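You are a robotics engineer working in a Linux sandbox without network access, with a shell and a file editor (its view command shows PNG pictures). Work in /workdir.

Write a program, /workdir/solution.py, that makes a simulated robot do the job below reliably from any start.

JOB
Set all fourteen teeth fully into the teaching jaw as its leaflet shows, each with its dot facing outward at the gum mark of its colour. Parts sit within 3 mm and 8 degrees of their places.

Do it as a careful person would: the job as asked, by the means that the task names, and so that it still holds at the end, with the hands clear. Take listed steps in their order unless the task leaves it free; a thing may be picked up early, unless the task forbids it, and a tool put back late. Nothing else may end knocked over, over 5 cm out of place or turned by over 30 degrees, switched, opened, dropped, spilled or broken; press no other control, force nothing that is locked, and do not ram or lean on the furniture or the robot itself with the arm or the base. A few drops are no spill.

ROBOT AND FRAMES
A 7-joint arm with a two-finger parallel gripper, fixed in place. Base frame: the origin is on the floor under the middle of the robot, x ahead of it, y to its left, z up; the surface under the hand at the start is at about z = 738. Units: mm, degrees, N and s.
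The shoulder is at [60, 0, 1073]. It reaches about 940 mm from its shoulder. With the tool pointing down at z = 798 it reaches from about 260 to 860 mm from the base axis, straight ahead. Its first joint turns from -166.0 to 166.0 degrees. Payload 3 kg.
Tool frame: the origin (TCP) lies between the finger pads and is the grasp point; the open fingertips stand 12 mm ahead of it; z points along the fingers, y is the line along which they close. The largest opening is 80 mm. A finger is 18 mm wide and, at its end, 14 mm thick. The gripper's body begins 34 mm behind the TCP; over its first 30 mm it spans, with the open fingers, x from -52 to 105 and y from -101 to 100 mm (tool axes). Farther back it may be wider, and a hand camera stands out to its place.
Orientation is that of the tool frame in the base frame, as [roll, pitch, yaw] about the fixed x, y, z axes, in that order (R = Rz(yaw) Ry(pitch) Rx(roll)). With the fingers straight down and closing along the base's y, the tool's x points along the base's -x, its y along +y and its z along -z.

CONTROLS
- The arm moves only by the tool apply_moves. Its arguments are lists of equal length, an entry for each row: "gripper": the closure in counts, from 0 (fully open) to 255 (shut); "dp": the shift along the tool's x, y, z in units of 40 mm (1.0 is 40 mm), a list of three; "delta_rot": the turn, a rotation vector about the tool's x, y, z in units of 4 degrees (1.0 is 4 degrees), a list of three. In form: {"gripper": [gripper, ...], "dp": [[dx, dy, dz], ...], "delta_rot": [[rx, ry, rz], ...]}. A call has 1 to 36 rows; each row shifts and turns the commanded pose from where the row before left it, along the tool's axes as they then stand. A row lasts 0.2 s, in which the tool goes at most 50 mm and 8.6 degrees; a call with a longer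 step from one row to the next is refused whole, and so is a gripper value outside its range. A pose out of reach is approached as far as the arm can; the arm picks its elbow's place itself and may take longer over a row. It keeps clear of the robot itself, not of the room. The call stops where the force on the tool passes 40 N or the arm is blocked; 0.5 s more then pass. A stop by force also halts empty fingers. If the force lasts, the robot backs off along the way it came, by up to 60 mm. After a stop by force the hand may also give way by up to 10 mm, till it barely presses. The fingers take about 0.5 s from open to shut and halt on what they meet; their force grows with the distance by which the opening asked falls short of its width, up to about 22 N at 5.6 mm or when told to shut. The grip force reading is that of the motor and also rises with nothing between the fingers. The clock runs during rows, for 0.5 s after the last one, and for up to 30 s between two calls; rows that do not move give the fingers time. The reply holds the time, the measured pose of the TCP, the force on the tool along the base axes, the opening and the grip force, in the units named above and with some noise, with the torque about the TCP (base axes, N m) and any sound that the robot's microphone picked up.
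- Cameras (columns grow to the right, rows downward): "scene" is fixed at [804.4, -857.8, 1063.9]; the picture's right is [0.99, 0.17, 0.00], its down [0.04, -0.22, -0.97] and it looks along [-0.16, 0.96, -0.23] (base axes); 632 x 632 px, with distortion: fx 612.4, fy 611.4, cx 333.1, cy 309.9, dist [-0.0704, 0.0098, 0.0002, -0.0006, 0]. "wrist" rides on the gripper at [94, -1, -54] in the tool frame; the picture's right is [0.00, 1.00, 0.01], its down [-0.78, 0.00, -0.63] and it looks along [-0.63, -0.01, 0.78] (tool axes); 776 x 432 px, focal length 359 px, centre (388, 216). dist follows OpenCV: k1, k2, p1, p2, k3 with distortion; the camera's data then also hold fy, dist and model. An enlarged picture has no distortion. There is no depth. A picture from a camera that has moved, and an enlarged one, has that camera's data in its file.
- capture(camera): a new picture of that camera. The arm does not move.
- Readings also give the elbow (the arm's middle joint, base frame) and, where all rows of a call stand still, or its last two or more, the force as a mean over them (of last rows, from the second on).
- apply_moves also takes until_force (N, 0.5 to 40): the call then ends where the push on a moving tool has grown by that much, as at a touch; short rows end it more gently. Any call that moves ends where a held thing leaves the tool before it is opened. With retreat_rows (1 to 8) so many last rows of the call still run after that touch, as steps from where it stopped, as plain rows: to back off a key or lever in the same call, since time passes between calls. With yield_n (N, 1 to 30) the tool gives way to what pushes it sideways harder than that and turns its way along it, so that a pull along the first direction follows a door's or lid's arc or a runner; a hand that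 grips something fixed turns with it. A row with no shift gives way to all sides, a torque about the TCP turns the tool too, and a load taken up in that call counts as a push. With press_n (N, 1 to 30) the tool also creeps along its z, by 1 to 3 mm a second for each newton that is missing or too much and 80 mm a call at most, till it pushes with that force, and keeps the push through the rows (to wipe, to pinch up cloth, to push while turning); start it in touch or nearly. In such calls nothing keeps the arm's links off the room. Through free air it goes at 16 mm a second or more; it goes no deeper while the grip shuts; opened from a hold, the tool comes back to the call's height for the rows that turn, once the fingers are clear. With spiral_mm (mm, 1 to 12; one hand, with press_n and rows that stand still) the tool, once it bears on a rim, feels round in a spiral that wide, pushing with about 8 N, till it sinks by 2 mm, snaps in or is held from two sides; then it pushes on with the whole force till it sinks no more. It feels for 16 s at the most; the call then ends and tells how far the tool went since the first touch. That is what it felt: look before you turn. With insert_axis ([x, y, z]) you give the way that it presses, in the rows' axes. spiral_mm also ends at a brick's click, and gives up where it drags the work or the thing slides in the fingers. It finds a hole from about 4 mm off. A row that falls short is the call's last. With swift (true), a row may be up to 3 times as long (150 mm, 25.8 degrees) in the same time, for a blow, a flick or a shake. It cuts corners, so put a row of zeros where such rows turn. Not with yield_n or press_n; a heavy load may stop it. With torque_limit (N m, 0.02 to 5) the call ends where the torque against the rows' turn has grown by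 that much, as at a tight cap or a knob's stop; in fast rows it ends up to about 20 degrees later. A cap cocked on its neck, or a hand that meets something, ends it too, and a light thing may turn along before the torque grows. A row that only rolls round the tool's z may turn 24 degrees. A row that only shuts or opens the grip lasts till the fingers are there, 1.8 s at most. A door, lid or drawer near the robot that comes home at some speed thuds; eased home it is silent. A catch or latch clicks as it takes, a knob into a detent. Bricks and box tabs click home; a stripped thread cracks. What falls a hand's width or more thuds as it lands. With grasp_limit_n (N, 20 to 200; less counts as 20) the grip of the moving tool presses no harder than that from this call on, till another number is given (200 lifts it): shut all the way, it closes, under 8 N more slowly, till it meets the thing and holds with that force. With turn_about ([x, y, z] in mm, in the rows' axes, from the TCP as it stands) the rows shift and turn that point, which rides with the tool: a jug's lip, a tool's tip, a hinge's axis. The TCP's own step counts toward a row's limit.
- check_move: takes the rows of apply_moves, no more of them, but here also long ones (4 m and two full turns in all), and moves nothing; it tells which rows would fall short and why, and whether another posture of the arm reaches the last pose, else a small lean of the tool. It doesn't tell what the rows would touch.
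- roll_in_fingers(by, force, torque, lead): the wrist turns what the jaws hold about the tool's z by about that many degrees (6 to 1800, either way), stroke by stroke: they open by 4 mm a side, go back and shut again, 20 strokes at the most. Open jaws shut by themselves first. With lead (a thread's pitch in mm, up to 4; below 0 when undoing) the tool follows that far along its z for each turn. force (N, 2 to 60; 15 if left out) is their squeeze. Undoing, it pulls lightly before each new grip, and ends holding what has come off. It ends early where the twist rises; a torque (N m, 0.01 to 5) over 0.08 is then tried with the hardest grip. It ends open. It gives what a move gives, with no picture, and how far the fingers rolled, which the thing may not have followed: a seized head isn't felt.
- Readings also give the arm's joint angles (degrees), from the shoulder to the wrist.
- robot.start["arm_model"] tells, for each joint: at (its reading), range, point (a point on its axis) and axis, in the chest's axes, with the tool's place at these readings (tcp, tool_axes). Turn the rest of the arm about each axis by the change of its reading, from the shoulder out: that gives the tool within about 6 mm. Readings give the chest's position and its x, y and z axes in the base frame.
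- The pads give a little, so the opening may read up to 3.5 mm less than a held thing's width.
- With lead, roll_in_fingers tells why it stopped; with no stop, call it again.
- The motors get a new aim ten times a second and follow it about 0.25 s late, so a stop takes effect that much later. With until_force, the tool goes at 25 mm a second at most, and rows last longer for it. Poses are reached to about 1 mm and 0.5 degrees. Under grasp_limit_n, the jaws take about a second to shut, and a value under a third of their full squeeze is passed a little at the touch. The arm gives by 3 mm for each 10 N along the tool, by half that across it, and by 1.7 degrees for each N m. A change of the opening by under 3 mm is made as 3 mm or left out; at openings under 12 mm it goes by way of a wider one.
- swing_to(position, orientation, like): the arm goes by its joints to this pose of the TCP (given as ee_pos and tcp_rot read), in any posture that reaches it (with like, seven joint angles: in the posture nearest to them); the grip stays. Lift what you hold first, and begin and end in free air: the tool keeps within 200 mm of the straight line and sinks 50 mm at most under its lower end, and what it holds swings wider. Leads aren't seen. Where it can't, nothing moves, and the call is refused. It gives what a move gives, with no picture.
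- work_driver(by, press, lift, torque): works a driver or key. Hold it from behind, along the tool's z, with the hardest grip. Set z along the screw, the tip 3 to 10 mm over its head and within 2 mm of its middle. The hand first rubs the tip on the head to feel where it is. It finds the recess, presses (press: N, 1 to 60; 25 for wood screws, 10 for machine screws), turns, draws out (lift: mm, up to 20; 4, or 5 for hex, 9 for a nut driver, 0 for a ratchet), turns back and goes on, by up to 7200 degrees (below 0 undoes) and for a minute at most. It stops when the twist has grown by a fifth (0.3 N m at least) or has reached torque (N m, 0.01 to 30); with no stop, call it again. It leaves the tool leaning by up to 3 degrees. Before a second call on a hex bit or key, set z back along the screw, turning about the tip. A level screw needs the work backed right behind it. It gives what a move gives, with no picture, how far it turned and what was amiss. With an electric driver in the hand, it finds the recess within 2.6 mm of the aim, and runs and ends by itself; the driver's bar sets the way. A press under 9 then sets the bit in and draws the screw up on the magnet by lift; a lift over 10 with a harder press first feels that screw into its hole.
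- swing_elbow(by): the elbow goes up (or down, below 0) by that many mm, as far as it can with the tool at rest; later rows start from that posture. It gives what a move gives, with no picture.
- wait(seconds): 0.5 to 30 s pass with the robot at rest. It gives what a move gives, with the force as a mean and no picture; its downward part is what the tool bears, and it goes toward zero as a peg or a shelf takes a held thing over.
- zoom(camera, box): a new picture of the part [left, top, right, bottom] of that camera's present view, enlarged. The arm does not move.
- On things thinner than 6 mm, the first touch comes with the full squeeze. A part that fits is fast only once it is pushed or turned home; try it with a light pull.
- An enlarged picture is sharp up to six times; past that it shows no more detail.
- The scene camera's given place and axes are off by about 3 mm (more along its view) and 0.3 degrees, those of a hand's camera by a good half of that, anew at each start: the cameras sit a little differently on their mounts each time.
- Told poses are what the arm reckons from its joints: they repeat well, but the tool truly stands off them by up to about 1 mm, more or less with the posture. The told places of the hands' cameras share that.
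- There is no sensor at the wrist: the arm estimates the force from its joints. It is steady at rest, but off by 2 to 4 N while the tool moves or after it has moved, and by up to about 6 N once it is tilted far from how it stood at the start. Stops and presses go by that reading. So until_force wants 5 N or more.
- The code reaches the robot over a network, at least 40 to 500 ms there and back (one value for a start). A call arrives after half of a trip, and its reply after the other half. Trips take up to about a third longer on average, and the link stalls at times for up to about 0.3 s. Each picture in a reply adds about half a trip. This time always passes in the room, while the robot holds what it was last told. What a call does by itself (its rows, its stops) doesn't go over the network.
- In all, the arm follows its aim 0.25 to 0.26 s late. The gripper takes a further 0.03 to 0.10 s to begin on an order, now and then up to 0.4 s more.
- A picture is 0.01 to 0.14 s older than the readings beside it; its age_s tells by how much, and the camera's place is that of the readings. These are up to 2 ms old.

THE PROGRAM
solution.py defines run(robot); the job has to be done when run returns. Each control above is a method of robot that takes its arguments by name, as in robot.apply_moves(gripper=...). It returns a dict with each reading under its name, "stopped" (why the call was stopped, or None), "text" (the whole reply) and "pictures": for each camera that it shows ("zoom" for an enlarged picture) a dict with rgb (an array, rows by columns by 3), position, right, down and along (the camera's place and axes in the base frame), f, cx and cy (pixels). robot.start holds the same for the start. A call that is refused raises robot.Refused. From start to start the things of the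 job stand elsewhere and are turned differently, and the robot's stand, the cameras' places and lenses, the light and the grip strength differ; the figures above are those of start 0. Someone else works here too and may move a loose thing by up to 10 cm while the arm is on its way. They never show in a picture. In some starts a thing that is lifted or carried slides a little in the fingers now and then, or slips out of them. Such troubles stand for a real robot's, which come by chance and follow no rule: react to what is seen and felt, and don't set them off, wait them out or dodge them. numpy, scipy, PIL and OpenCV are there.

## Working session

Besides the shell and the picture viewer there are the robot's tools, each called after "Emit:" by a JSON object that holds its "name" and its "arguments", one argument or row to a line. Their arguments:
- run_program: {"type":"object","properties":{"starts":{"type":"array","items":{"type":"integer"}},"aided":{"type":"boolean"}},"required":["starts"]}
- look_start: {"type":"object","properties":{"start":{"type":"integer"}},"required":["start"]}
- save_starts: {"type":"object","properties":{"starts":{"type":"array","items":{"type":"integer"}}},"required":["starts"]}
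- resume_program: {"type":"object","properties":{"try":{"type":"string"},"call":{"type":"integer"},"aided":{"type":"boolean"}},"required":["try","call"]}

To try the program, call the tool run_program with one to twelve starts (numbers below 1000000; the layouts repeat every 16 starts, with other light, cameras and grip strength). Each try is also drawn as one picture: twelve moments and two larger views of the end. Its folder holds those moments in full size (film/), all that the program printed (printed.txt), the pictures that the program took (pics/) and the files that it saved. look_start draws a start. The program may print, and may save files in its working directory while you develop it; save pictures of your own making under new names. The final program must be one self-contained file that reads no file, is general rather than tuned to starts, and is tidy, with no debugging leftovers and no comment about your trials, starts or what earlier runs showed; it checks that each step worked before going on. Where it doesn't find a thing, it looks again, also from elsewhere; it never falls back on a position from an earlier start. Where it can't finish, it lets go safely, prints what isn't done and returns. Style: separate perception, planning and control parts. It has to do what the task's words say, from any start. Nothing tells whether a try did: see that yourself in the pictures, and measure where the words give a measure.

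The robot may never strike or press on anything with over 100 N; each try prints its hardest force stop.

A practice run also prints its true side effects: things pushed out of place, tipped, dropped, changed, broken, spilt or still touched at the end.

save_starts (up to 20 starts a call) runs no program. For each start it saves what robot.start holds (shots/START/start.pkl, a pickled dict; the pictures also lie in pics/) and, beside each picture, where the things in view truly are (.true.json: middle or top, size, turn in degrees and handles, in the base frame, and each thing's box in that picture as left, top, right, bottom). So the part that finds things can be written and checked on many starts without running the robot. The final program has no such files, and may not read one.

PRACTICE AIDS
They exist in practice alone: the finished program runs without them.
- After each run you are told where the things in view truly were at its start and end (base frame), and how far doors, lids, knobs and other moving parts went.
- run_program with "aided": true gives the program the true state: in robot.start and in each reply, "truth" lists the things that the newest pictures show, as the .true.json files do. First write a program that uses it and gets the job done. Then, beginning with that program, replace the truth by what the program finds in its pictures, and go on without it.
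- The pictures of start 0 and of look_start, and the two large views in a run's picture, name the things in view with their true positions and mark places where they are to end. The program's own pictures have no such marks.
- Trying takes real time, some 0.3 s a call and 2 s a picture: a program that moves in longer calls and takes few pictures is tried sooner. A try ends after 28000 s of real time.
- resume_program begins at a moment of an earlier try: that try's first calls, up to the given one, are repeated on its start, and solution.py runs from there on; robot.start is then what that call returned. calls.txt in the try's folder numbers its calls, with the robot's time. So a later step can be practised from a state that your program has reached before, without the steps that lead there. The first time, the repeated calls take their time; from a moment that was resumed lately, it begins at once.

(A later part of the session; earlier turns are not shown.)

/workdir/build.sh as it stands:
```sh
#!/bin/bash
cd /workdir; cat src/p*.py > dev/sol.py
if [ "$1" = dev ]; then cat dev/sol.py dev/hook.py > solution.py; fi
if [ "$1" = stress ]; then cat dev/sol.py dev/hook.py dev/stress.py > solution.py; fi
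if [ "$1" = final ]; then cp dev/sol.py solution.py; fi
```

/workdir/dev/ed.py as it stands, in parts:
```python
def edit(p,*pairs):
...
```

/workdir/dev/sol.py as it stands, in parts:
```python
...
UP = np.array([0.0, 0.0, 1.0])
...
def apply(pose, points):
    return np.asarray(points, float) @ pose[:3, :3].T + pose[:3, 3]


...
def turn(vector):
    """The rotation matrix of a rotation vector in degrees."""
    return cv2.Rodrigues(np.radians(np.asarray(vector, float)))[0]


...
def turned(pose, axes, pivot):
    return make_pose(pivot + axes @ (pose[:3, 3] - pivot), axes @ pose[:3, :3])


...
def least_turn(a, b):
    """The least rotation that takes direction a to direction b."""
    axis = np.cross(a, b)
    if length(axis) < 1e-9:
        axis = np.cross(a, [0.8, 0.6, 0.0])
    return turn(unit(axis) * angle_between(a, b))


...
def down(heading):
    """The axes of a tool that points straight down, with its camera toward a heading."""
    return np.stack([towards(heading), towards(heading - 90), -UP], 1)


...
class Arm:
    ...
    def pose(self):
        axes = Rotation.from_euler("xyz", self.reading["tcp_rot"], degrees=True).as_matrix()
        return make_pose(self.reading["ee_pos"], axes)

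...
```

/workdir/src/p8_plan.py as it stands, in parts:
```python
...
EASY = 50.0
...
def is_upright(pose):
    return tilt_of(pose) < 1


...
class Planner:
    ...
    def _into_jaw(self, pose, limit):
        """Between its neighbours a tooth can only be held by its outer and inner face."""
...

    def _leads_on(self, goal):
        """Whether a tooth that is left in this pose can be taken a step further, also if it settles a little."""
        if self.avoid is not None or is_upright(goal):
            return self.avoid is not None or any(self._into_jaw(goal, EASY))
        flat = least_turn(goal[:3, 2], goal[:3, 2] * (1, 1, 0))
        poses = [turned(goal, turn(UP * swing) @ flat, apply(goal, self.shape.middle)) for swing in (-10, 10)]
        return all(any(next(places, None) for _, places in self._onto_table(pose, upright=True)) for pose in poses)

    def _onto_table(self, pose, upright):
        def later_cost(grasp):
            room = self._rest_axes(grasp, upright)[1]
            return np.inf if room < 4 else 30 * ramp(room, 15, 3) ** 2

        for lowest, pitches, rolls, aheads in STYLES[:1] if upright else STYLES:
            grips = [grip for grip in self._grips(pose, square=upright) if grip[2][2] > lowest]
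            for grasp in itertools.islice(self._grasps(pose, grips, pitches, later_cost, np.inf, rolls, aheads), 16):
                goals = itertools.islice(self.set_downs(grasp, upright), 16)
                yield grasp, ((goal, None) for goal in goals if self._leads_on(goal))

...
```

```bash
cd /workdir && sed -n 330,620p src/p9_control.py; cat /tmp/j1.txt
```

```text
    def find_jaw_again(self):
        """Looks for the jaw around its last place, and takes the seated teeth along with it."""
        level = self.jaw.pose[2, 3]
        for swing in (0, -50, 50, -100, 100):
            view = self.look_over(self.jaw.pose[:3, 3], self.front + swing)
            jaw = view and (track_jaw(view, self.jaw, 8, view.fingers, 6)[0] or detect_jaw(view, level, self.jaw.scale))
            if jaw:
                self.jaw = jaw
                for tooth in self.seated():
                    tooth.pose = jaw.seat(tooth.kind, tooth.side)
                return
        raise Setback("the jaw is not to be seen")


# =============================================================================================
# Control: the job
# =============================================================================================

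OVER_SEAT, OVER_TABLE = 54.0, 18.0

# What one step of the leaflet may take: moves of a tooth, and searches or dead ends.
MOST_MOVES, MOST_DEAD_ENDS = 30, 5


class Fitter:
    """Takes the teeth to their sockets."""

    def __init__(self, arm, scout):
        self.arm, self.scout = arm, scout
        self.trouble_spot = None
        # Not to be tried again: places where the fingertips failed, and poses in which a tooth got no further.
        self.failures, self.stalls = [], []

    def _failure(self, grasp, what):
        self.failures.append(fingertips(grasp.tool, grasp.opening))
        return Setback(what)

    def _approach(self, tooth, tool, places):
        """A way to above a tool pose at a tooth; None if there is none, or the fingertips failed at these places."""
        if any(length(failed[::way] - places).max() < 9 for failed in self.failures for way in (1, -1)):
            return None
        rise = max(tooth.points[:, 2].max() + 27 - tool[2, 3], 25)
        return self.scout.way_to(hover_over(self.scout.room(), tool, rise))

    def _plan(self, tooth, avoid):
        """The first plan that the arm can follow from end to end, or None."""
        room = self.scout.room(without=tooth)
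        for grasp, places in Planner(room, tooth, avoid).options(tooth.pose):
            approach = self._approach(tooth, grasp.tool, fingertips(grasp.tool, grasp.opening))
            for goal, side in places if approach else ():
                if not side and any(alike(goal, pose) for pose in self.stalls + [tooth.pose]):
                    continue
                release = goal @ inverse(grasp.held)
                over = shifted(release, UP * (OVER_SEAT * room.jaw.scale if side else OVER_TABLE))
                carry = route(room, grasp.tool, over, grasp.width, apply(grasp.held, tooth.shape.points))
                if carry and self.arm.reaches(approach + [grasp.tool] + carry + [release], room, slack=0.5):
                    return Plan(approach, grasp, goal, side)
        return None

    def _pick(self, tooth, plan, views):
        """Grips a tooth, after a last look at it."""
        arm, scout, grasp = self.arm, self.scout, plan.grasp
        scout.travel(plan.approach)
        views = views + [arm.look(tooth.middle, 36)]
        hidden = [covered(view, scout.things_around(tooth), tooth.middle) for view in views]
        if not still_there(tooth.shape, tooth.pose, views[-1], hidden[-1]):
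            raise scout.lose(tooth, "has been moved")
        pose = settle(tooth.shape, tooth.pose, views, hidden, (2, 1.2, 0.7))
        tool = shifted(grasp.tool, apply(pose, tooth.shape.middle) - tooth.middle)
        arm.set_gap(grasp.opening)
        if not arm.slide(tool, until_force=12):
            depth = tooth.points[:, 2].max() - apply(arm.pose, UP * 12)[2]
            if arm.pose[2, 3] > tool[2, 3] + 3 and (is_upright(plan.goal) or depth < 5):
                raise self._failure(grasp, f"the fingers met something beside a {tooth.kind.name}")
        held = inverse(arm.pose) @ tool @ grasp.held
        held[1, 3] = grasp.held[1, 3]
        arm.set_gap(0)
        if arm.shut or abs(arm.gap + PAD_GIVE - grasp.width) > (5 if is_upright(plan.goal) else 9):
            raise self._failure(grasp, f"the fingers did not close on the {tooth.kind.name}")
        scout.held, scout.grasp = tooth, Grasp(arm.pose, held, arm.gap + PAD_GIVE, grasp.opening)

    def _carry(self, goal, trust):
        """Brings the held tooth to a pose and sees how it sits; returns the tool's pose in the tooth's frame."""
        arm, scout, tooth = self.arm, self.scout, self.scout.held
        scout.travel(scout.way_to(goal @ inverse(scout.grasp.held)))
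        guess = arm.pose @ scout.grasp.held
        view = arm.look(apply(guess, UP * tooth.shape.root_length), 30)
        tooth.pose = fit_held(tooth.shape, guess, view, scout.room().teeth, trust)
        scout.grasp = scout.grasp._replace(tool=arm.pose, held=inverse(arm.pose) @ tooth.pose)
        return inverse(scout.grasp.held)

    def _let_go(self, opening):
        self.arm.set_gap(opening)
        self.scout.held = None
        self.arm.slide(hover_over(self.scout.room(), self.arm.pose, 48))

    def _set_down(self, goal):
        tooth, grip = self.scout.held, self._carry(shifted(goal, UP * OVER_TABLE), trust=0.4)
        if self.arm.slide(shifted(goal, UP * 8) @ grip, until_force=10):
            self.arm.slide(shifted(goal, -UP * 1.5) @ grip, 1.5, until_force=8)
        self._let_go(self.scout.grasp.opening)
        tooth.pose = goal

    def _push_home(self, side, trust):
        """One try at putting the held tooth into its socket; False if it is still out of it and in the fingers."""
        arm, scout, kind = self.arm, self.scout, self.scout.held.kind
        over, depth = UP * OVER_SEAT * scout.jaw.scale, SOCKET_DEPTH * scout.jaw.scale
        grip = self._carry(shifted(scout.jaw.seat(kind, side), over), trust)
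        jaw = scout.jaw_in(arm.look())
        if jaw is None:
            scout.find_jaw_again()
            jaw, grip = scout.jaw, self._carry(shifted(scout.jaw.seat(kind, side), over), trust)
        home = jaw.seat(kind, side) @ grip
        arm.slide(shifted(home, 0.94 * over))
        if arm.slide(shifted(home, UP * (depth + 4)), until_force=10):
            arm.slide(shifted(home, -UP * 1.5), 2.0, until_force=12)
            if 1.0 < arm.pose[2, 3] - home[2, 3] < depth - 2:
                arm.press(15, [arm.pose] * 10, yield_n=3)
        rise = arm.pose[2, 3] - home[2, 3]
        if rise < depth / 2 or arm.shut:
            return True
        arm.slide(shifted(arm.pose, over - UP * rise), 8)
        return False

    def _press_down(self, tooth, rise):
        """Pushes a tooth that stands proud home with the shut fingers."""
        top = tooth.pose[:3, 3] + UP * (tooth.shape.height + rise + 45)
        tools = [make_pose(top, down(bearing(way * tooth.pose[:3, 0]))) for way in (1, -1)]
        self.scout.travel(next(filter(None, map(self.scout.way_to, tools)), None))
        self.arm.set_gap(0)
        self.arm.slide(shifted(self.arm.pose, -UP * (35 + rise)), 2.0, until_force=12)
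        self._let_go(0)

    def confirm(self, tooth, view=None):
        """Makes sure that a tooth sits fully in its socket."""
        for swing in (0, 50, -50, 0):
            fit = self.scout.socket_fit(tooth, view or self.scout.look_at(tooth, bearing(-tooth.pose[:3, 1]) + swing))
            if is_home(tooth, fit):
                return
            if fit:
                self._press_down(tooth, fit.pose[2, 3] - tooth.pose[2, 3])
            view = None
        raise self.scout.lose(tooth, "is not home in its socket")

    def _insert(self, side):
        scout, tooth = self.scout, self.scout.held
        if not any(self._push_home(side, trust) for trust in (1, 0, 0)):
            raise Setback(f"the {tooth.kind.name} does not go in")
        self._let_go(scout.grasp.width + RELEASE)
        tooth.pose, tooth.side = scout.jaw.seat(tooth.kind, side), side
        self.confirm(tooth, self.arm.look(apply(tooth.pose, UP * 30 * scout.jaw.scale), 34))

    def _advance(self, tooth, avoid=None):
        """Takes a tooth one step on: into its socket, or to a place from where it can go there."""
        views = self.scout.inspect(tooth)
        plan = self._plan(tooth, avoid)
        if plan is None:
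            return False
        self._pick(tooth, plan, views)
        if plan.side:
            self._insert(plan.side)
            return True
        if is_upright(plan.goal) == is_upright(tooth.pose):
            self.stalls.append(tooth.pose)
        self._set_down(plan.goal)
        return True

    def _drag(self, tooth):
        """Draws a lying tooth into the open with the shut fingers; False if there is no way to."""
        arm, scout = self.arm, self.scout
        drags = Planner(scout.room(without=tooth), tooth).drags(tooth.pose) if tilt_of(tooth.pose) > 60 else ()
        for tool, shift in itertools.islice(drags, 100):
            ends = fingertips(tool, 0) + np.outer((0, 1), shift)
            approach = self._approach(tooth, tool, ends)
            if approach and arm.reaches(approach + [tool, shifted(tool, shift)], scout.room()):
                self.failures.append(ends)
                scout.travel(approach)
                arm.set_gap(0)
                missed = (arm.slide(shifted(tool, UP * 4), until_force=8)
                          and arm.slide(shifted(tool, -UP * 7), 1.5, until_force=6))
                if not missed:
                    arm.press(7, [arm.pose] * 4 + even_steps(arm.pose, shifted(arm.pose, shift), 1.5, 1))
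                    tooth.pose = shifted(tooth.pose, shift)
                self._let_go(0)
                return True
        return False

    def _make_room(self, tooth):
        """Moves a neighbour away from a tooth that can't be got at; False if there is none to move."""
        others = sorted(self.scout.loose(), key=lambda other: length(other.middle - tooth.middle))[1:]
        return any(self._advance(other, tooth.middle) for other in others if length(other.middle - tooth.middle) < 140)

    def free_hand(self):
        """Sets down what the hand holds, and lifts the hand clear."""
        arm, scout = self.arm, self.scout
        if scout.held:
            planner = Planner(scout.room(), scout.held)
            for upright in (True, False):
                for goal in itertools.islice(planner.set_downs(scout.grasp, upright), 20):
                    if scout.way_to(shifted(goal, UP * OVER_TABLE) @ inverse(scout.grasp.held)):
                        self._set_down(goal)
                        return
            arm.slide(shifted(arm.pose, UP * (scout.table.z + 15 - arm.pose[2, 3])), 4, until_force=8)
        if scout.held or arm.pose[2, 3] < scout.table.z + 90:
            self._let_go(arm.gap + RELEASE)

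    def _recover(self):
        """After a setback, frees the hand and sees how things stand now."""
        self.free_hand()
        self.scout.find_jaw_again()
        self.scout.survey_around(self.trouble_spot)
        self.trouble_spot = None

    def _note(self, setback, tooth):
        print(f"Setback: {setback}.")
        self.trouble_spot = self.arm.pose[:3, 3] if tooth is None or self.arm.closure else tooth.middle

    def fit_pair(self, kind):
        """Carries out one step of the leaflet. At a dead end it looks the table over and starts afresh."""
        scout, dead_ends = self.scout, []
        self.failures, self.stalls = [], []

        def effort(tooth):
            stuck = sum(other is not None and length(other.middle - tooth.middle) < 20 for other in dead_ends)
            distance = length(tooth.middle - self.arm.pose[:3, 3])
            off_gum = scout.jaw.socket_distance(tooth.middle) > 20
            return stuck, tooth.doubtful, off_gum, distance + 10 * tilt_of(tooth.pose)

        for _ in range(MOST_MOVES):
            if len(scout.seated(kind)) == 2 or len(dead_ends) == MOST_DEAD_ENDS:
                return
            tooth = None
            try:
                if self.trouble_spot is not None:
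                    self._recover()
                tooth = min(scout.loose(kind), key=effort, default=None)
                if not (tooth and (self._advance(tooth) or self._drag(tooth) or self._make_room(tooth))):
                    print(f"There is no way to take the {kind.name}." if tooth else f"No {kind.name} is in sight.")
                    dead_ends.append(tooth)
                    self.failures, self.stalls = [], []
                    scout.survey()
            except SETBACKS as setback:
                self._note(setback, tooth)

    def review(self):
        """Looks the jaw over from three sides, and takes a closer look at each tooth that is not clearly home."""
        scout = self.scout
        doubtful, tooth = scout.seated(), None
        try:
            scout.find_jaw_again()
            for swing in (-70, 70, 0):
                view = scout.look_over(scout.jaw.pose[:3, 3], scout.front + swing, 105 * scout.jaw.scale)
                doubtful = [tooth for tooth in doubtful if not is_home(tooth, scout.socket_fit(tooth, view))]
            for tooth in doubtful:
                self.confirm(tooth)
        except SETBACKS as setback:
            self._note(setback, tooth)


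def attempt(step, tries):
    """Whether a step works out within so many tries."""
    for _ in range(tries):
        try:
            step()
            return True
        except SETBACKS as setback:
            print(f"Setback: {setback}.")
    return False


def run(robot):
    arm = Arm(robot)
    scout = Scout(arm)
    fitter = Fitter(arm, scout)
    if attempt(scout.explore, 3):
        attempt(scout.take_stock, 2)
        for _ in range(2):
            if scout.missing():
                for kind in KINDS:
                    fitter.fit_pair(kind)
                attempt(fitter.free_hand, 3)
                fitter.review()
    missing = ", ".join(scout.missing())
    print(f"Not done; not in the jaw: {missing}." if missing else "All fourteen teeth are home.")
```

```bash
cd /workdir && export OMP_NUM_THREADS=1; python dev/unused.py; sleep 300; cat /tmp/j1.txt | tail -30; ps aux | grep t_sim | head -3
```

```text
2329 lines; >120: 0 max 120
agent    10227  0.0  0.0   4320  2688 ?        S    22:57   0:00 grep t_sim
```

```bash
cd /workdir && export OMP_NUM_THREADS=1; sed -n 1,200p dev/t_sim.py | tail -70; (timeout 500 python -u dev/t_sim.py job 0 2>&1 | tail -40)
```

```text
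    np.set_printoptions(precision=0); tb,jaw,o=pickle.load(open(f,'rb')); return tb,jaw,[Tooth(ToothShape(KINDS[i],jaw.scale),p) for i,p in o]
class Fake:
    class Refused(Exception): pass
    def __init__(s): s.start=START; s.L=Linkage(START); s.q=np.array(START['joint angles']); s.gap=80; s.width=20; s.swings=0; s.qs=[]
    def r(s):
        T=s.L.forward(s.q)[0]; s.qs.append(s.q)
        return {'ee_pos':T[:3,3],'tcp_rot':Rotation.from_matrix(T[:3,:3]).as_euler('xyz',degrees=True),'joint angles':s.q,'finger_gap':s.gap,'stopped':None}
    def apply_moves(s,gripper,dp,delta_rot,**k):
        T=s.L.forward(s.q)[0]
        for p,r in zip(dp,delta_rot): T=T@make_pose(np.array(p)*40,turn(np.array(r)*4)); s.q=s.L.solve(s.q,T)
        s.gap=s.width-1.2 if gripper[-1]==255 else 80*(1-gripper[-1]/255); return s.r()
    def check_move(s,**k): return {}
    def swing_to(s,like,**k):
        a=s.L.forward(s.q)[0]; m=s.L.forward((s.q+like)/2)[0]; DEV.append(length(apply(a,HAND_POINTS)-apply(m,HAND_POINTS)).max()); s.q=np.array(like); s.swings+=1; return s.r()
DEV=[0]
np.set_printoptions(precision=0)
class V:
    def __init__(s,arm): s.eye=(arm.pose@arm.camera.mount)[:3,3]
Arm.look=lambda s,*a:V(s); sol.covered=lambda *a:None; sol.still_there=lambda *a:True; sol.settle=lambda sh,p,*a:p; sol.fit_held=lambda sh,g,*a:g
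Scout.jaw_in=lambda s,v:s.jaw; Scout.socket_fit=lambda s,t,v:Fit(t.pose,1,1,1); Scout.find_jaw_again=lambda s:None; Scout._update_teeth=lambda *a:None
_insp=Scout.inspect
def insp(s,t):
    sol.locate_among=lambda *a:[Fit(t.pose,1,1,1)]; v=_insp(s,t)
    if len(v)<2: print('   few views',t.middle)
    return v
Scout.inspect=insp
LOG=[]; _plan=Fitter._plan
def plan(s,t,avoid):
    t0=time.time(); p=_plan(s,t,avoid); dt=time.time()-t0
    if p is None: LOG.append('%s %s t%d NONE %.0fs'%(t.kind.name,t.middle[:2],tilt_of(t.pose),dt)); return p
    g=p.grasp; s.arm.robot.width=g.width; c=apply(inverse(g.held),(0,0,3)); tool=p.goal@inverse(g.held); room=s.scout.room(t)
    if not p.side or dt>2: LOG.append('%s %s t%d h%d phi%d p%+d o+%d (%.0f) -> %s t%d p%+d (%.0f) %.0fs'%(t.kind.name,t.middle[:2],tilt_of(t.pose),c[2]/t.shape.scale,bearing(np.abs(g.held[1,:2])),np.degrees(np.arcsin(g.tool[2,0])),g.opening-g.width,room.hand_room(g.tool),p.side or p.goal[:2,3],tilt_of(p.goal),np.degrees(np.arcsin(tool[2,0])),room.hand_room(tool),dt))
    return p
Fitter._plan=plan
def setup(s):
    tb,jaw,teeth=world(s); R=Fake(); arm=Arm(R); sc=Scout(arm); sc.table,sc.jaw,sc.teeth=tb,jaw,teeth; LOG.clear(); return R,sc,Fitter(arm,sc)
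def heights(room,pts):
    h=room.floor(pts); d,i=room.tree.query(pts[:,:2],k=12,distance_upper_bound=3.5); z=np.r_[room.points[:,2],0][i].max(1); return np.maximum(h,z)
def scatter(s,seed):
    rng=np.random.default_rng(seed+1000*s); R,sc,F=setup(s); i=rng.integers(len(sc.teeth)); t=sc.teeth[i]
    for o in sc.teeth[:i]: o.side=-1 if sc.seated(o.kind) else 1; o.pose=sc.jaw.seat(o.kind,o.side)
    room=sc.room(t); room.tree=cKDTree(room.points[:,:2]); G=sc.table.grid.reshape(-1,3)
    while 1:
        p=G[rng.integers(len(G))].copy() if seed%2 else sc.jaw.place((rng.uniform(-120,120),rng.uniform(-100,110),0))
        if not(380<length(p[:2])<880) or sc.table.edge_distance(p)<10 or abs(sc.table.local(p)[0])>450: continue
        yaw,roll=rng.uniform(0,360),rng.choice([0,90,180,270,0,180,30]); c=[]
        for dx,dy,tilt in itertools.product((-8,0,8),(-8,0,8),(85,65,50,105)):
            ax=turn(UP*yaw)@turn((0,tilt,0))@turn(UP*roll); q=make_pose(p+(dx,dy,0)-ax@t.shape.middle*1.15,ax); pts=apply(q,t.shape.points)
            lift=(heights(room,pts)-pts[:,2]).max(); c.append((lift+.01*(abs(dx)+abs(dy)),shifted(q,UP*lift)))
        t.pose=min(c,key=lambda x:x[0])[1]
        if sc.table.stand_distance(t.points).min()>0 and t.points[:,2].min()<sc.jaw.pose[2,3]+1 and cKDTree(np.vstack([o.points for o in room.teeth])[:,:2]).query(t.points[:,:2])[0].min()>2: return R,sc,F,t
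if __name__=='__main__':
  if sys.argv[1]=='job':
    for s in map(int,sys.argv[2:]):
        R,sc,F=setup(s); t0=time.time(); sol.MOST_SETBACKS=3
        for k in KINDS: F.fit_pair(k)
        print('start',s,sc.missing(),'swings',R.swings,'dev %.1f'%max(DEV),'q',np.min(R.qs,0),np.max(R.qs,0),'%.0fs'%(time.time()-t0)); [print('   ',l) for l in LOG]
  else:
    for s in map(int,sys.argv[3:]):
      res=[]
      for seed in range(int(sys.argv[2])):
        R,sc,F,t=scatter(s,seed); info='jaw %s stand %.0f near %.0f floor %.0f'%(apply(inverse(sc.jaw.pose),t.middle)[:2]/sc.jaw.scale,sc.table.stand_distance(t.points).min(),cKDTree(sc.room(t).points[:,:2]).query(t.points[:,:2])[0].min(),t.points[:,2].min()-sc.table.z)
        try:
            for n in range(6):
                if not (F._advance(t) or F._make_room(t)): break
                if t.side: break
        except Setback as e: LOG.append(str(e))
        res.append(n+1 if t.side else 0)
        if not t.side or n>3: print(' seed %d/%d %s'%(s,seed,info),*LOG[:2],sep=' | ',flush=True)
      print('start',s,res,flush=True)
There is no way to take the large incisor.
   few views [259. 348. 746.]
   few views [295. 289. 759.]
   few views [296. 456. 759.]
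There is no way to take the large incisor.
There is no way to take the large incisor.
   few views [359. 249. 747.]
```

```bash
cd /workdir && export OMP_NUM_THREADS=1; pkill -f t_sim.py; diff <(cat src_bak_023/p*.py) <(cat src/p*.py); sed -n 1,12p dev/t_sim.py; cat dev/t_case.py
```

```text
1493a1494,1499
> def alike(a, b):
>     """Whether two poses of a tooth are much the same to the hand."""
>     turns = [angle_between(a[:3, axis], b[:3, axis]) for axis in ((1, 2) if is_upright(a) else (2,))]
>     return length(a[:3, 3] - b[:3, 3]) < 60 and max(turns) < 30
> 
> 
1647,1649c1653,1658
<         """Whether a tooth that is left in this pose can be taken a step further."""
<         sequels = self._into_jaw(goal, EASY) if is_upright(goal) else self._onto_table(goal, upright=True)
<         return self.avoid is not None or any(next(places, None) for _, places in sequels)
---
>         """Whether a tooth that is left in this pose can be taken a step further, also if it settles a little."""
>         if self.avoid is not None or is_upright(goal):
>             return self.avoid is not None or any(self._into_jaw(goal, EASY))
>         flat = least_turn(goal[:3, 2], goal[:3, 2] * (1, 1, 0))
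>         poses = [turned(goal, turn(UP * swing) @ flat, apply(goal, self.shape.middle)) for swing in (-10, 10)]
>         return all(any(next(places, None) for _, places in self._onto_table(pose, upright=True)) for pose in poses)
2065c2074,2076
<         self.trouble_spot, self.failures = None, []
---
>         self.trouble_spot = None
>         # Not to be tried again: places where the fingertips failed, and poses in which a tooth got no further.
>         self.failures, self.stalls = [], []
2083a2095,2096
>                 if not side and any(alike(goal, pose) for pose in self.stalls + [tooth.pose]):
>                     continue
2193,2194c2206,2209
<         else:
<             self._set_down(plan.goal)
---
>             return True
>         if is_upright(plan.goal) == is_upright(tooth.pose):
>             self.stalls.append(tooth.pose)
>         self._set_down(plan.goal)
2249a2265
>         self.failures, self.stalls = [], []
2268c2284
<                     self.failures.clear()
---
>                     self.failures, self.stalls = [], []
"""kinematic dry run: t_sim.py job S..  |  t_sim.py mc N S.."""
import sys,pickle,time,os; sys.path.insert(0,'dev')
import sol; from sol import *
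np.set_printoptions(precision=0,suppress=True,linewidth=170)
START=pickle.load(open('shots/0/start.pkl','rb'))
def world(s):
    f=f'dev/world{s}.pkl'
    if not os.path.exists(f):
        import t_plan; tb,jaw,teeth=t_plan.world(s); pickle.dump((tb,jaw,[(KINDS.index(t.kind),t.pose) for t in teeth]),open(f,'wb'))
    np.set_printoptions(precision=0); tb,jaw,o=pickle.load(open(f,'rb')); return tb,jaw,[Tooth(ToothShape(KINDS[i],jaw.scale),p) for i,p in o]
class Fake:
    class Refused(Exception): pass
"""t_case.py RUN:n .. : kinematic replay of planning for the tooth inspected last before call n"""
import sys; sys.path.insert(0,'/workdir/dev')
from rec import Rec
import rec,t_sim; from t_sim import *
def case(a):
    name,n=a.split(':'); n=int(n); f='/tmp/case_%s_%d.pkl'%(name,n)
    if not os.path.exists(f):
        r=Rec(name); fits=pickle.load(open(r.dir+'/fits.pkl','rb')); e=[f for f in fits if f[0]=='inspect' and f[1]<=n][-1]
        pickle.dump((r.table(),r.jaw,e,r.truth(max(p for p in r.pics if p<=e[1]),' tooth'),r.reading(e[1])['joint angles']),open(f,'wb'))
    tb,jaw,e,tr,q=pickle.load(open(f,'rb'))
    R=Fake(); arm=Arm(R); R.q=np.array(q); arm.reading=R.r(); sc=Scout(arm); sc.table,sc.jaw=tb,jaw; LOG.clear()
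    t=Tooth(ToothShape(KINDS[e[2]],jaw.scale),e[3]); sc.teeth=[t]
    for o in tr:
        k=[k for k in KINDS if k.name+' tooth'==o['name']]
        if k and length(t.middle-o['centre'])>8:
            sh=ToothShape(k[0],jaw.scale); ax=turn(UP*o['yaw'])@turn((o['tilt'],0,0)); x=Tooth(sh,make_pose(o['centre']-ax@sh.middle,ax)); sc.teeth.append(x)
            for s in (1,-1):
                if length(jaw.seat(k[0],s)[:3,3]-x.pose[:3,3])<4: x.side=s
    return R,sc,Fitter(arm,sc),t
_slide=Arm.slide
def slide(s,g,step=20,**k): return _slide(s,g,step,**k) and k.get('until_force')!=6
Arm.slide=slide
def press(s,f,poses,**k): LOG.append('DRAG %s pitch %.0f'%((poses[-1]-poses[0])[:2,3],np.degrees(np.arcsin(s.pose[2,0])))); s.follow(poses)
Arm.press=press
def solve(F,t):
    try:
        for n in range(7):
            if not (F._advance(t) or F._drag(t) or F._make_room(t)): break
            if t.side: return n+1
    except Setback as e: LOG.append(str(e))
    return 0
if __name__=='__main__':
  for a in sys.argv[1:]:
    R,sc,F,t=case(a) if ':' in a else scatter(*map(int,a.split('/')))
    print(a,solve(F,t),*LOG[:5],sep='\n    ',flush=True)
```

```bash
cd /workdir && export OMP_NUM_THREADS=1; cp -r src src_bak_024; python - <<'E'
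import sys; sys.path.insert(0,'dev'); from ed import edit
edit('p8', ('    def _leads_on(self, goal):', '    def _onto_table(self, pose, upright):'), '''    def _leads_on(self, pose):
        """Whether a tooth that is left in this pose can be taken a step further."""
        sequels = self._into_jaw(pose, EASY) if is_upright(pose) else self._onto_table(pose, upright=True)
        return self.avoid is not None or any(next(places, None) for _, places in sequels)

    def _settled(self, pose):
        """Some poses that a tooth may settle into when it is laid down."""
        flat = least_turn(pose[:3, 2], pose[:3, 2] * (1, 1, 0))
        return [turned(pose, turn(UP * swing) @ flat, apply(pose, self.shape.middle)) for swing in (-10, 10)]

    def _promising(self, goals):
        """Yields the goals that lead on, first those that still do when the tooth has settled."""
        narrow = []
        for goal in filter(self._leads_on, goals):
            if is_upright(goal) or all(map(self._leads_on, self._settled(goal))):
                yield goal
            else:
                narrow.append(goal)
        yield from narrow

''', '''((goal, None) for goal in goals if self._leads_on(goal))''','''((goal, None) for goal in self._promising(goals))''')
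E
sed -n '/def _leads_on/,/def _escapes/p' src/p8_plan.py; cat dev/ed.py
```

```text
    def _leads_on(self, pose):
        """Whether a tooth that is left in this pose can be taken a step further."""
        sequels = self._into_jaw(pose, EASY) if is_upright(pose) else self._onto_table(pose, upright=True)
        return self.avoid is not None or any(next(places, None) for _, places in sequels)

    def _settled(self, pose):
        """Some poses that a tooth may settle into when it is laid down."""
        flat = least_turn(pose[:3, 2], pose[:3, 2] * (1, 1, 0))
        return [turned(pose, turn(UP * swing) @ flat, apply(pose, self.shape.middle)) for swing in (-10, 10)]

    def _promising(self, goals):
        """Yields the goals that lead on, first those that still do when the tooth has settled."""
        narrow = []
        for goal in filter(self._leads_on, goals):
            if is_upright(goal) or all(map(self._leads_on, self._settled(goal))):
                yield goal
            else:
                narrow.append(goal)
        yield from narrow

    def _onto_table(self, pose, upright):
        def later_cost(grasp):
            room = self._rest_axes(grasp, upright)[1]
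            return np.inf if room < 4 else 30 * ramp(room, 15, 3) ** 2

        for lowest, pitches, rolls, aheads in STYLES[:1] if upright else STYLES:
            grips = [grip for grip in self._grips(pose, square=upright) if grip[2][2] > lowest]
            for grasp in itertools.islice(self._grasps(pose, grips, pitches, later_cost, np.inf, rolls, aheads), 16):
                goals = itertools.islice(self.set_downs(grasp, upright), 16)
                yield grasp, ((goal, None) for goal in self._promising(goals))

    def _escapes(self, pose):
def edit(p,*pairs):
    p=__import__('glob').glob('/workdir/src/'+p+'*')[0] if '/' not in p else p
    s=open(p).read()
    for a,b in zip(pairs[::2],pairs[1::2]):
        if isinstance(a,tuple):
            assert s.count(a[0])==1,(p,a[0],s.count(a[0])); i=s.index(a[0]); j=s.index(a[1],i+1) if a[1] else len(s); s=s[:i]+b+s[j:]
        else:
            assert s.count(a)==1,(p,a,s.count(a)); s=s.replace(a,b)
    open(p,'w').write(s)
```

```bash
cd /workdir && export OMP_NUM_THREADS=1; ./build.sh; (timeout 550 python -u dev/t_sim.py job 0 2 3 10 15 > /tmp/j1.txt 2>&1 &) ; timeout 500 python -u dev/t_case.py 023_start5010:227 023_start5010:351 023_start5010:744 2>&1 | tail -30; sleep 60; cat /tmp/j1.txt
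```

```text
023_start5010:227
    3
    large incisor [-39. 453.] t86 h28 phi39 p-14 o+14 (13) -> [702. 383.] t85 p-16 (36) 8s
    large incisor [679. 392.] t85 h35 phi39 p-20 o+14 (10) -> [679. 392.] t0 p+65 (10) 1s
023_start5010:351
    3
    large incisor [-41. 430.] t87 h28 phi66 p+0 o+14 (19) -> [191. 567.] t85 p+1 (17) 10s
    large incisor [167. 565.] t85 h35 phi66 p-20 o+14 (10) -> [679. 392.] t0 p+65 (10) 2s
023_start5010:744
    3
    large incisor [679. 392.] t89 h28 phi26 p+0 o+14 (21) -> [703. 399.] t85 p+4 (30) 7s
    large incisor [679. 392.] t85 h28 phi26 p-25 o+14 (7) -> [679. 392.] t0 p+60 (8) 1s
start 0 [] swings 33 dev 9.7 q [ -93.  -35.  -51.   53.  -51.   -1. -201.] [121.  70. 154. 169.  57.  92.  96.] 37s
    small incisor [289. 320.] t82 h23 phi4 p+10 o+7 (13) -> [343. 232.] t85 p+9 (14) 18s
    small incisor [359. 249.] t85 h28 phi85 p-25 o+14 (4) -> [639.   1.] t0 p+60 (3) 3s
    large incisor [861. -25.] t0 h27 phi14 p-14 o+14 (36) -> [684.  93.] t0 p-14 (29) 1s
    large incisor [259. 348.] t84 h36 phi89 p-20 o+14 (26) -> [684.  93.] t0 p+64 (3) 2s
    small molar [426. 449.] t0 h28 phi14 p-5 o+14 (13) -> [667.  77.] t0 p-4 (44) 1s
start 2 [] swings 37 dev 9.7 q [   7.   -1.  -59.   51.  -41.    5. -181.] [145.  67.  58. 159.  80.  77.  92.] 20s
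    small incisor [ 63. 644.] t0 h30 phi0 p-5 o+14 (17) -> [153. 545.] t0 p-4 (58) 0s
    large incisor [550. 588.] t0 h28 phi0 p+0 o+14 (16) -> [679. 397.] t0 p+0 (42) 1s
    large incisor [-40. 453.] t84 h28 phi39 p-14 o+14 (12) -> [702. 389.] t85 p-14 (37) 5s
    large incisor [679. 397.] t85 h35 phi39 p-20 o+14 (10) -> [679. 397.] t0 p+65 (10) 1s
start 3 [] swings 30 dev 9.9 q [ -36.    6.  -58.   55.  -50.   10. -194.] [101.  66.  55. 151.  73.  90. 103.] 16s
    large premolar [313. 400.] t81 h28 phi79 p+5 o+17 (15) -> [516. 159.] t85 p+9 (40) 3s
    large premolar [521. 135.] t85 h28 phi79 p-25 o+14 (19) -> [521. 135.] t0 p+60 (10) 1s
```

```bash
cd /workdir && export OMP_NUM_THREADS=1; sleep 60; tail -22 /tmp/j1.txt; python dev/unused.py; ./build.sh final; python -c "import ast;ast.parse(open('solution.py').read())"; grep -n "pickle\|open(" solution.py; cp -r src src_bak_025
```

```text
start 0 [] swings 33 dev 9.7 q [ -93.  -35.  -51.   53.  -51.   -1. -201.] [121.  70. 154. 169.  57.  92.  96.] 37s
    small incisor [289. 320.] t82 h23 phi4 p+10 o+7 (13) -> [343. 232.] t85 p+9 (14) 18s
    small incisor [359. 249.] t85 h28 phi85 p-25 o+14 (4) -> [639.   1.] t0 p+60 (3) 3s
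    large incisor [861. -25.] t0 h27 phi14 p-14 o+14 (36) -> [684.  93.] t0 p-14 (29) 1s
    large incisor [259. 348.] t84 h36 phi89 p-20 o+14 (26) -> [684.  93.] t0 p+64 (3) 2s
    small molar [426. 449.] t0 h28 phi14 p-5 o+14 (13) -> [667.  77.] t0 p-4 (44) 1s
start 2 [] swings 37 dev 9.7 q [   7.   -1.  -59.   51.  -41.    5. -181.] [145.  67.  58. 159.  80.  77.  92.] 20s
    small incisor [ 63. 644.] t0 h30 phi0 p-5 o+14 (17) -> [153. 545.] t0 p-4 (58) 0s
    large incisor [550. 588.] t0 h28 phi0 p+0 o+14 (16) -> [679. 397.] t0 p+0 (42) 1s
    large incisor [-40. 453.] t84 h28 phi39 p-14 o+14 (12) -> [702. 389.] t85 p-14 (37) 5s
    large incisor [679. 397.] t85 h35 phi39 p-20 o+14 (10) -> [679. 397.] t0 p+65 (10) 1s
start 3 [] swings 30 dev 9.9 q [ -36.    6.  -58.   55.  -50.   10. -194.] [101.  66.  55. 151.  73.  90. 103.] 16s
    large premolar [313. 400.] t81 h28 phi79 p+5 o+17 (15) -> [516. 159.] t85 p+9 (40) 3s
    large premolar [521. 135.] t85 h28 phi79 p-25 o+14 (19) -> [521. 135.] t0 p+60 (10) 1s
start 10 [] swings 36 dev 9.9 q [ -58.   -6.  -44.   37.  -54.   10. -184.] [ 82.  91.  70. 165. 106.  99. 103.] 27s
    large incisor [941. -65.] t86 h24 phi31 p+39 o+32 (10) -> [ 715. -125.] t85 p+40 (9) 10s
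    large incisor [ 694. -110.] t85 h35 phi31 p-14 o+14 (14) -> [385. 305.] t0 p+70 (7) 2s
    large premolar [626. -30.] t82 h28 phi81 p-25 o+14 (19) -> [654. -81.] t0 p+57 (14) 1s
    small molar [730. 107.] t44 h27 phi49 p+5 o+16 (17) -> [ 669. -100.] t0 p+48 (23) 0s
start 15 [] swings 23 dev 10.7 q [ -46.   -5.  -53.   56.  -53.   -4. -197.] [ 81.  68.  71. 165.  57.  70.  86.] 13s
    large premolar [466. 330.] t55 h32 phi9 p+0 o+14 (21) -> [731. 162.] t0 p+55 (12) 0s
    large molar [437. 462.] t0 h28 phi0 p+0 o+14 (14) -> [697. 160.] t0 p+0 (42) 1s
2341 lines; >120: 0 max 120
```

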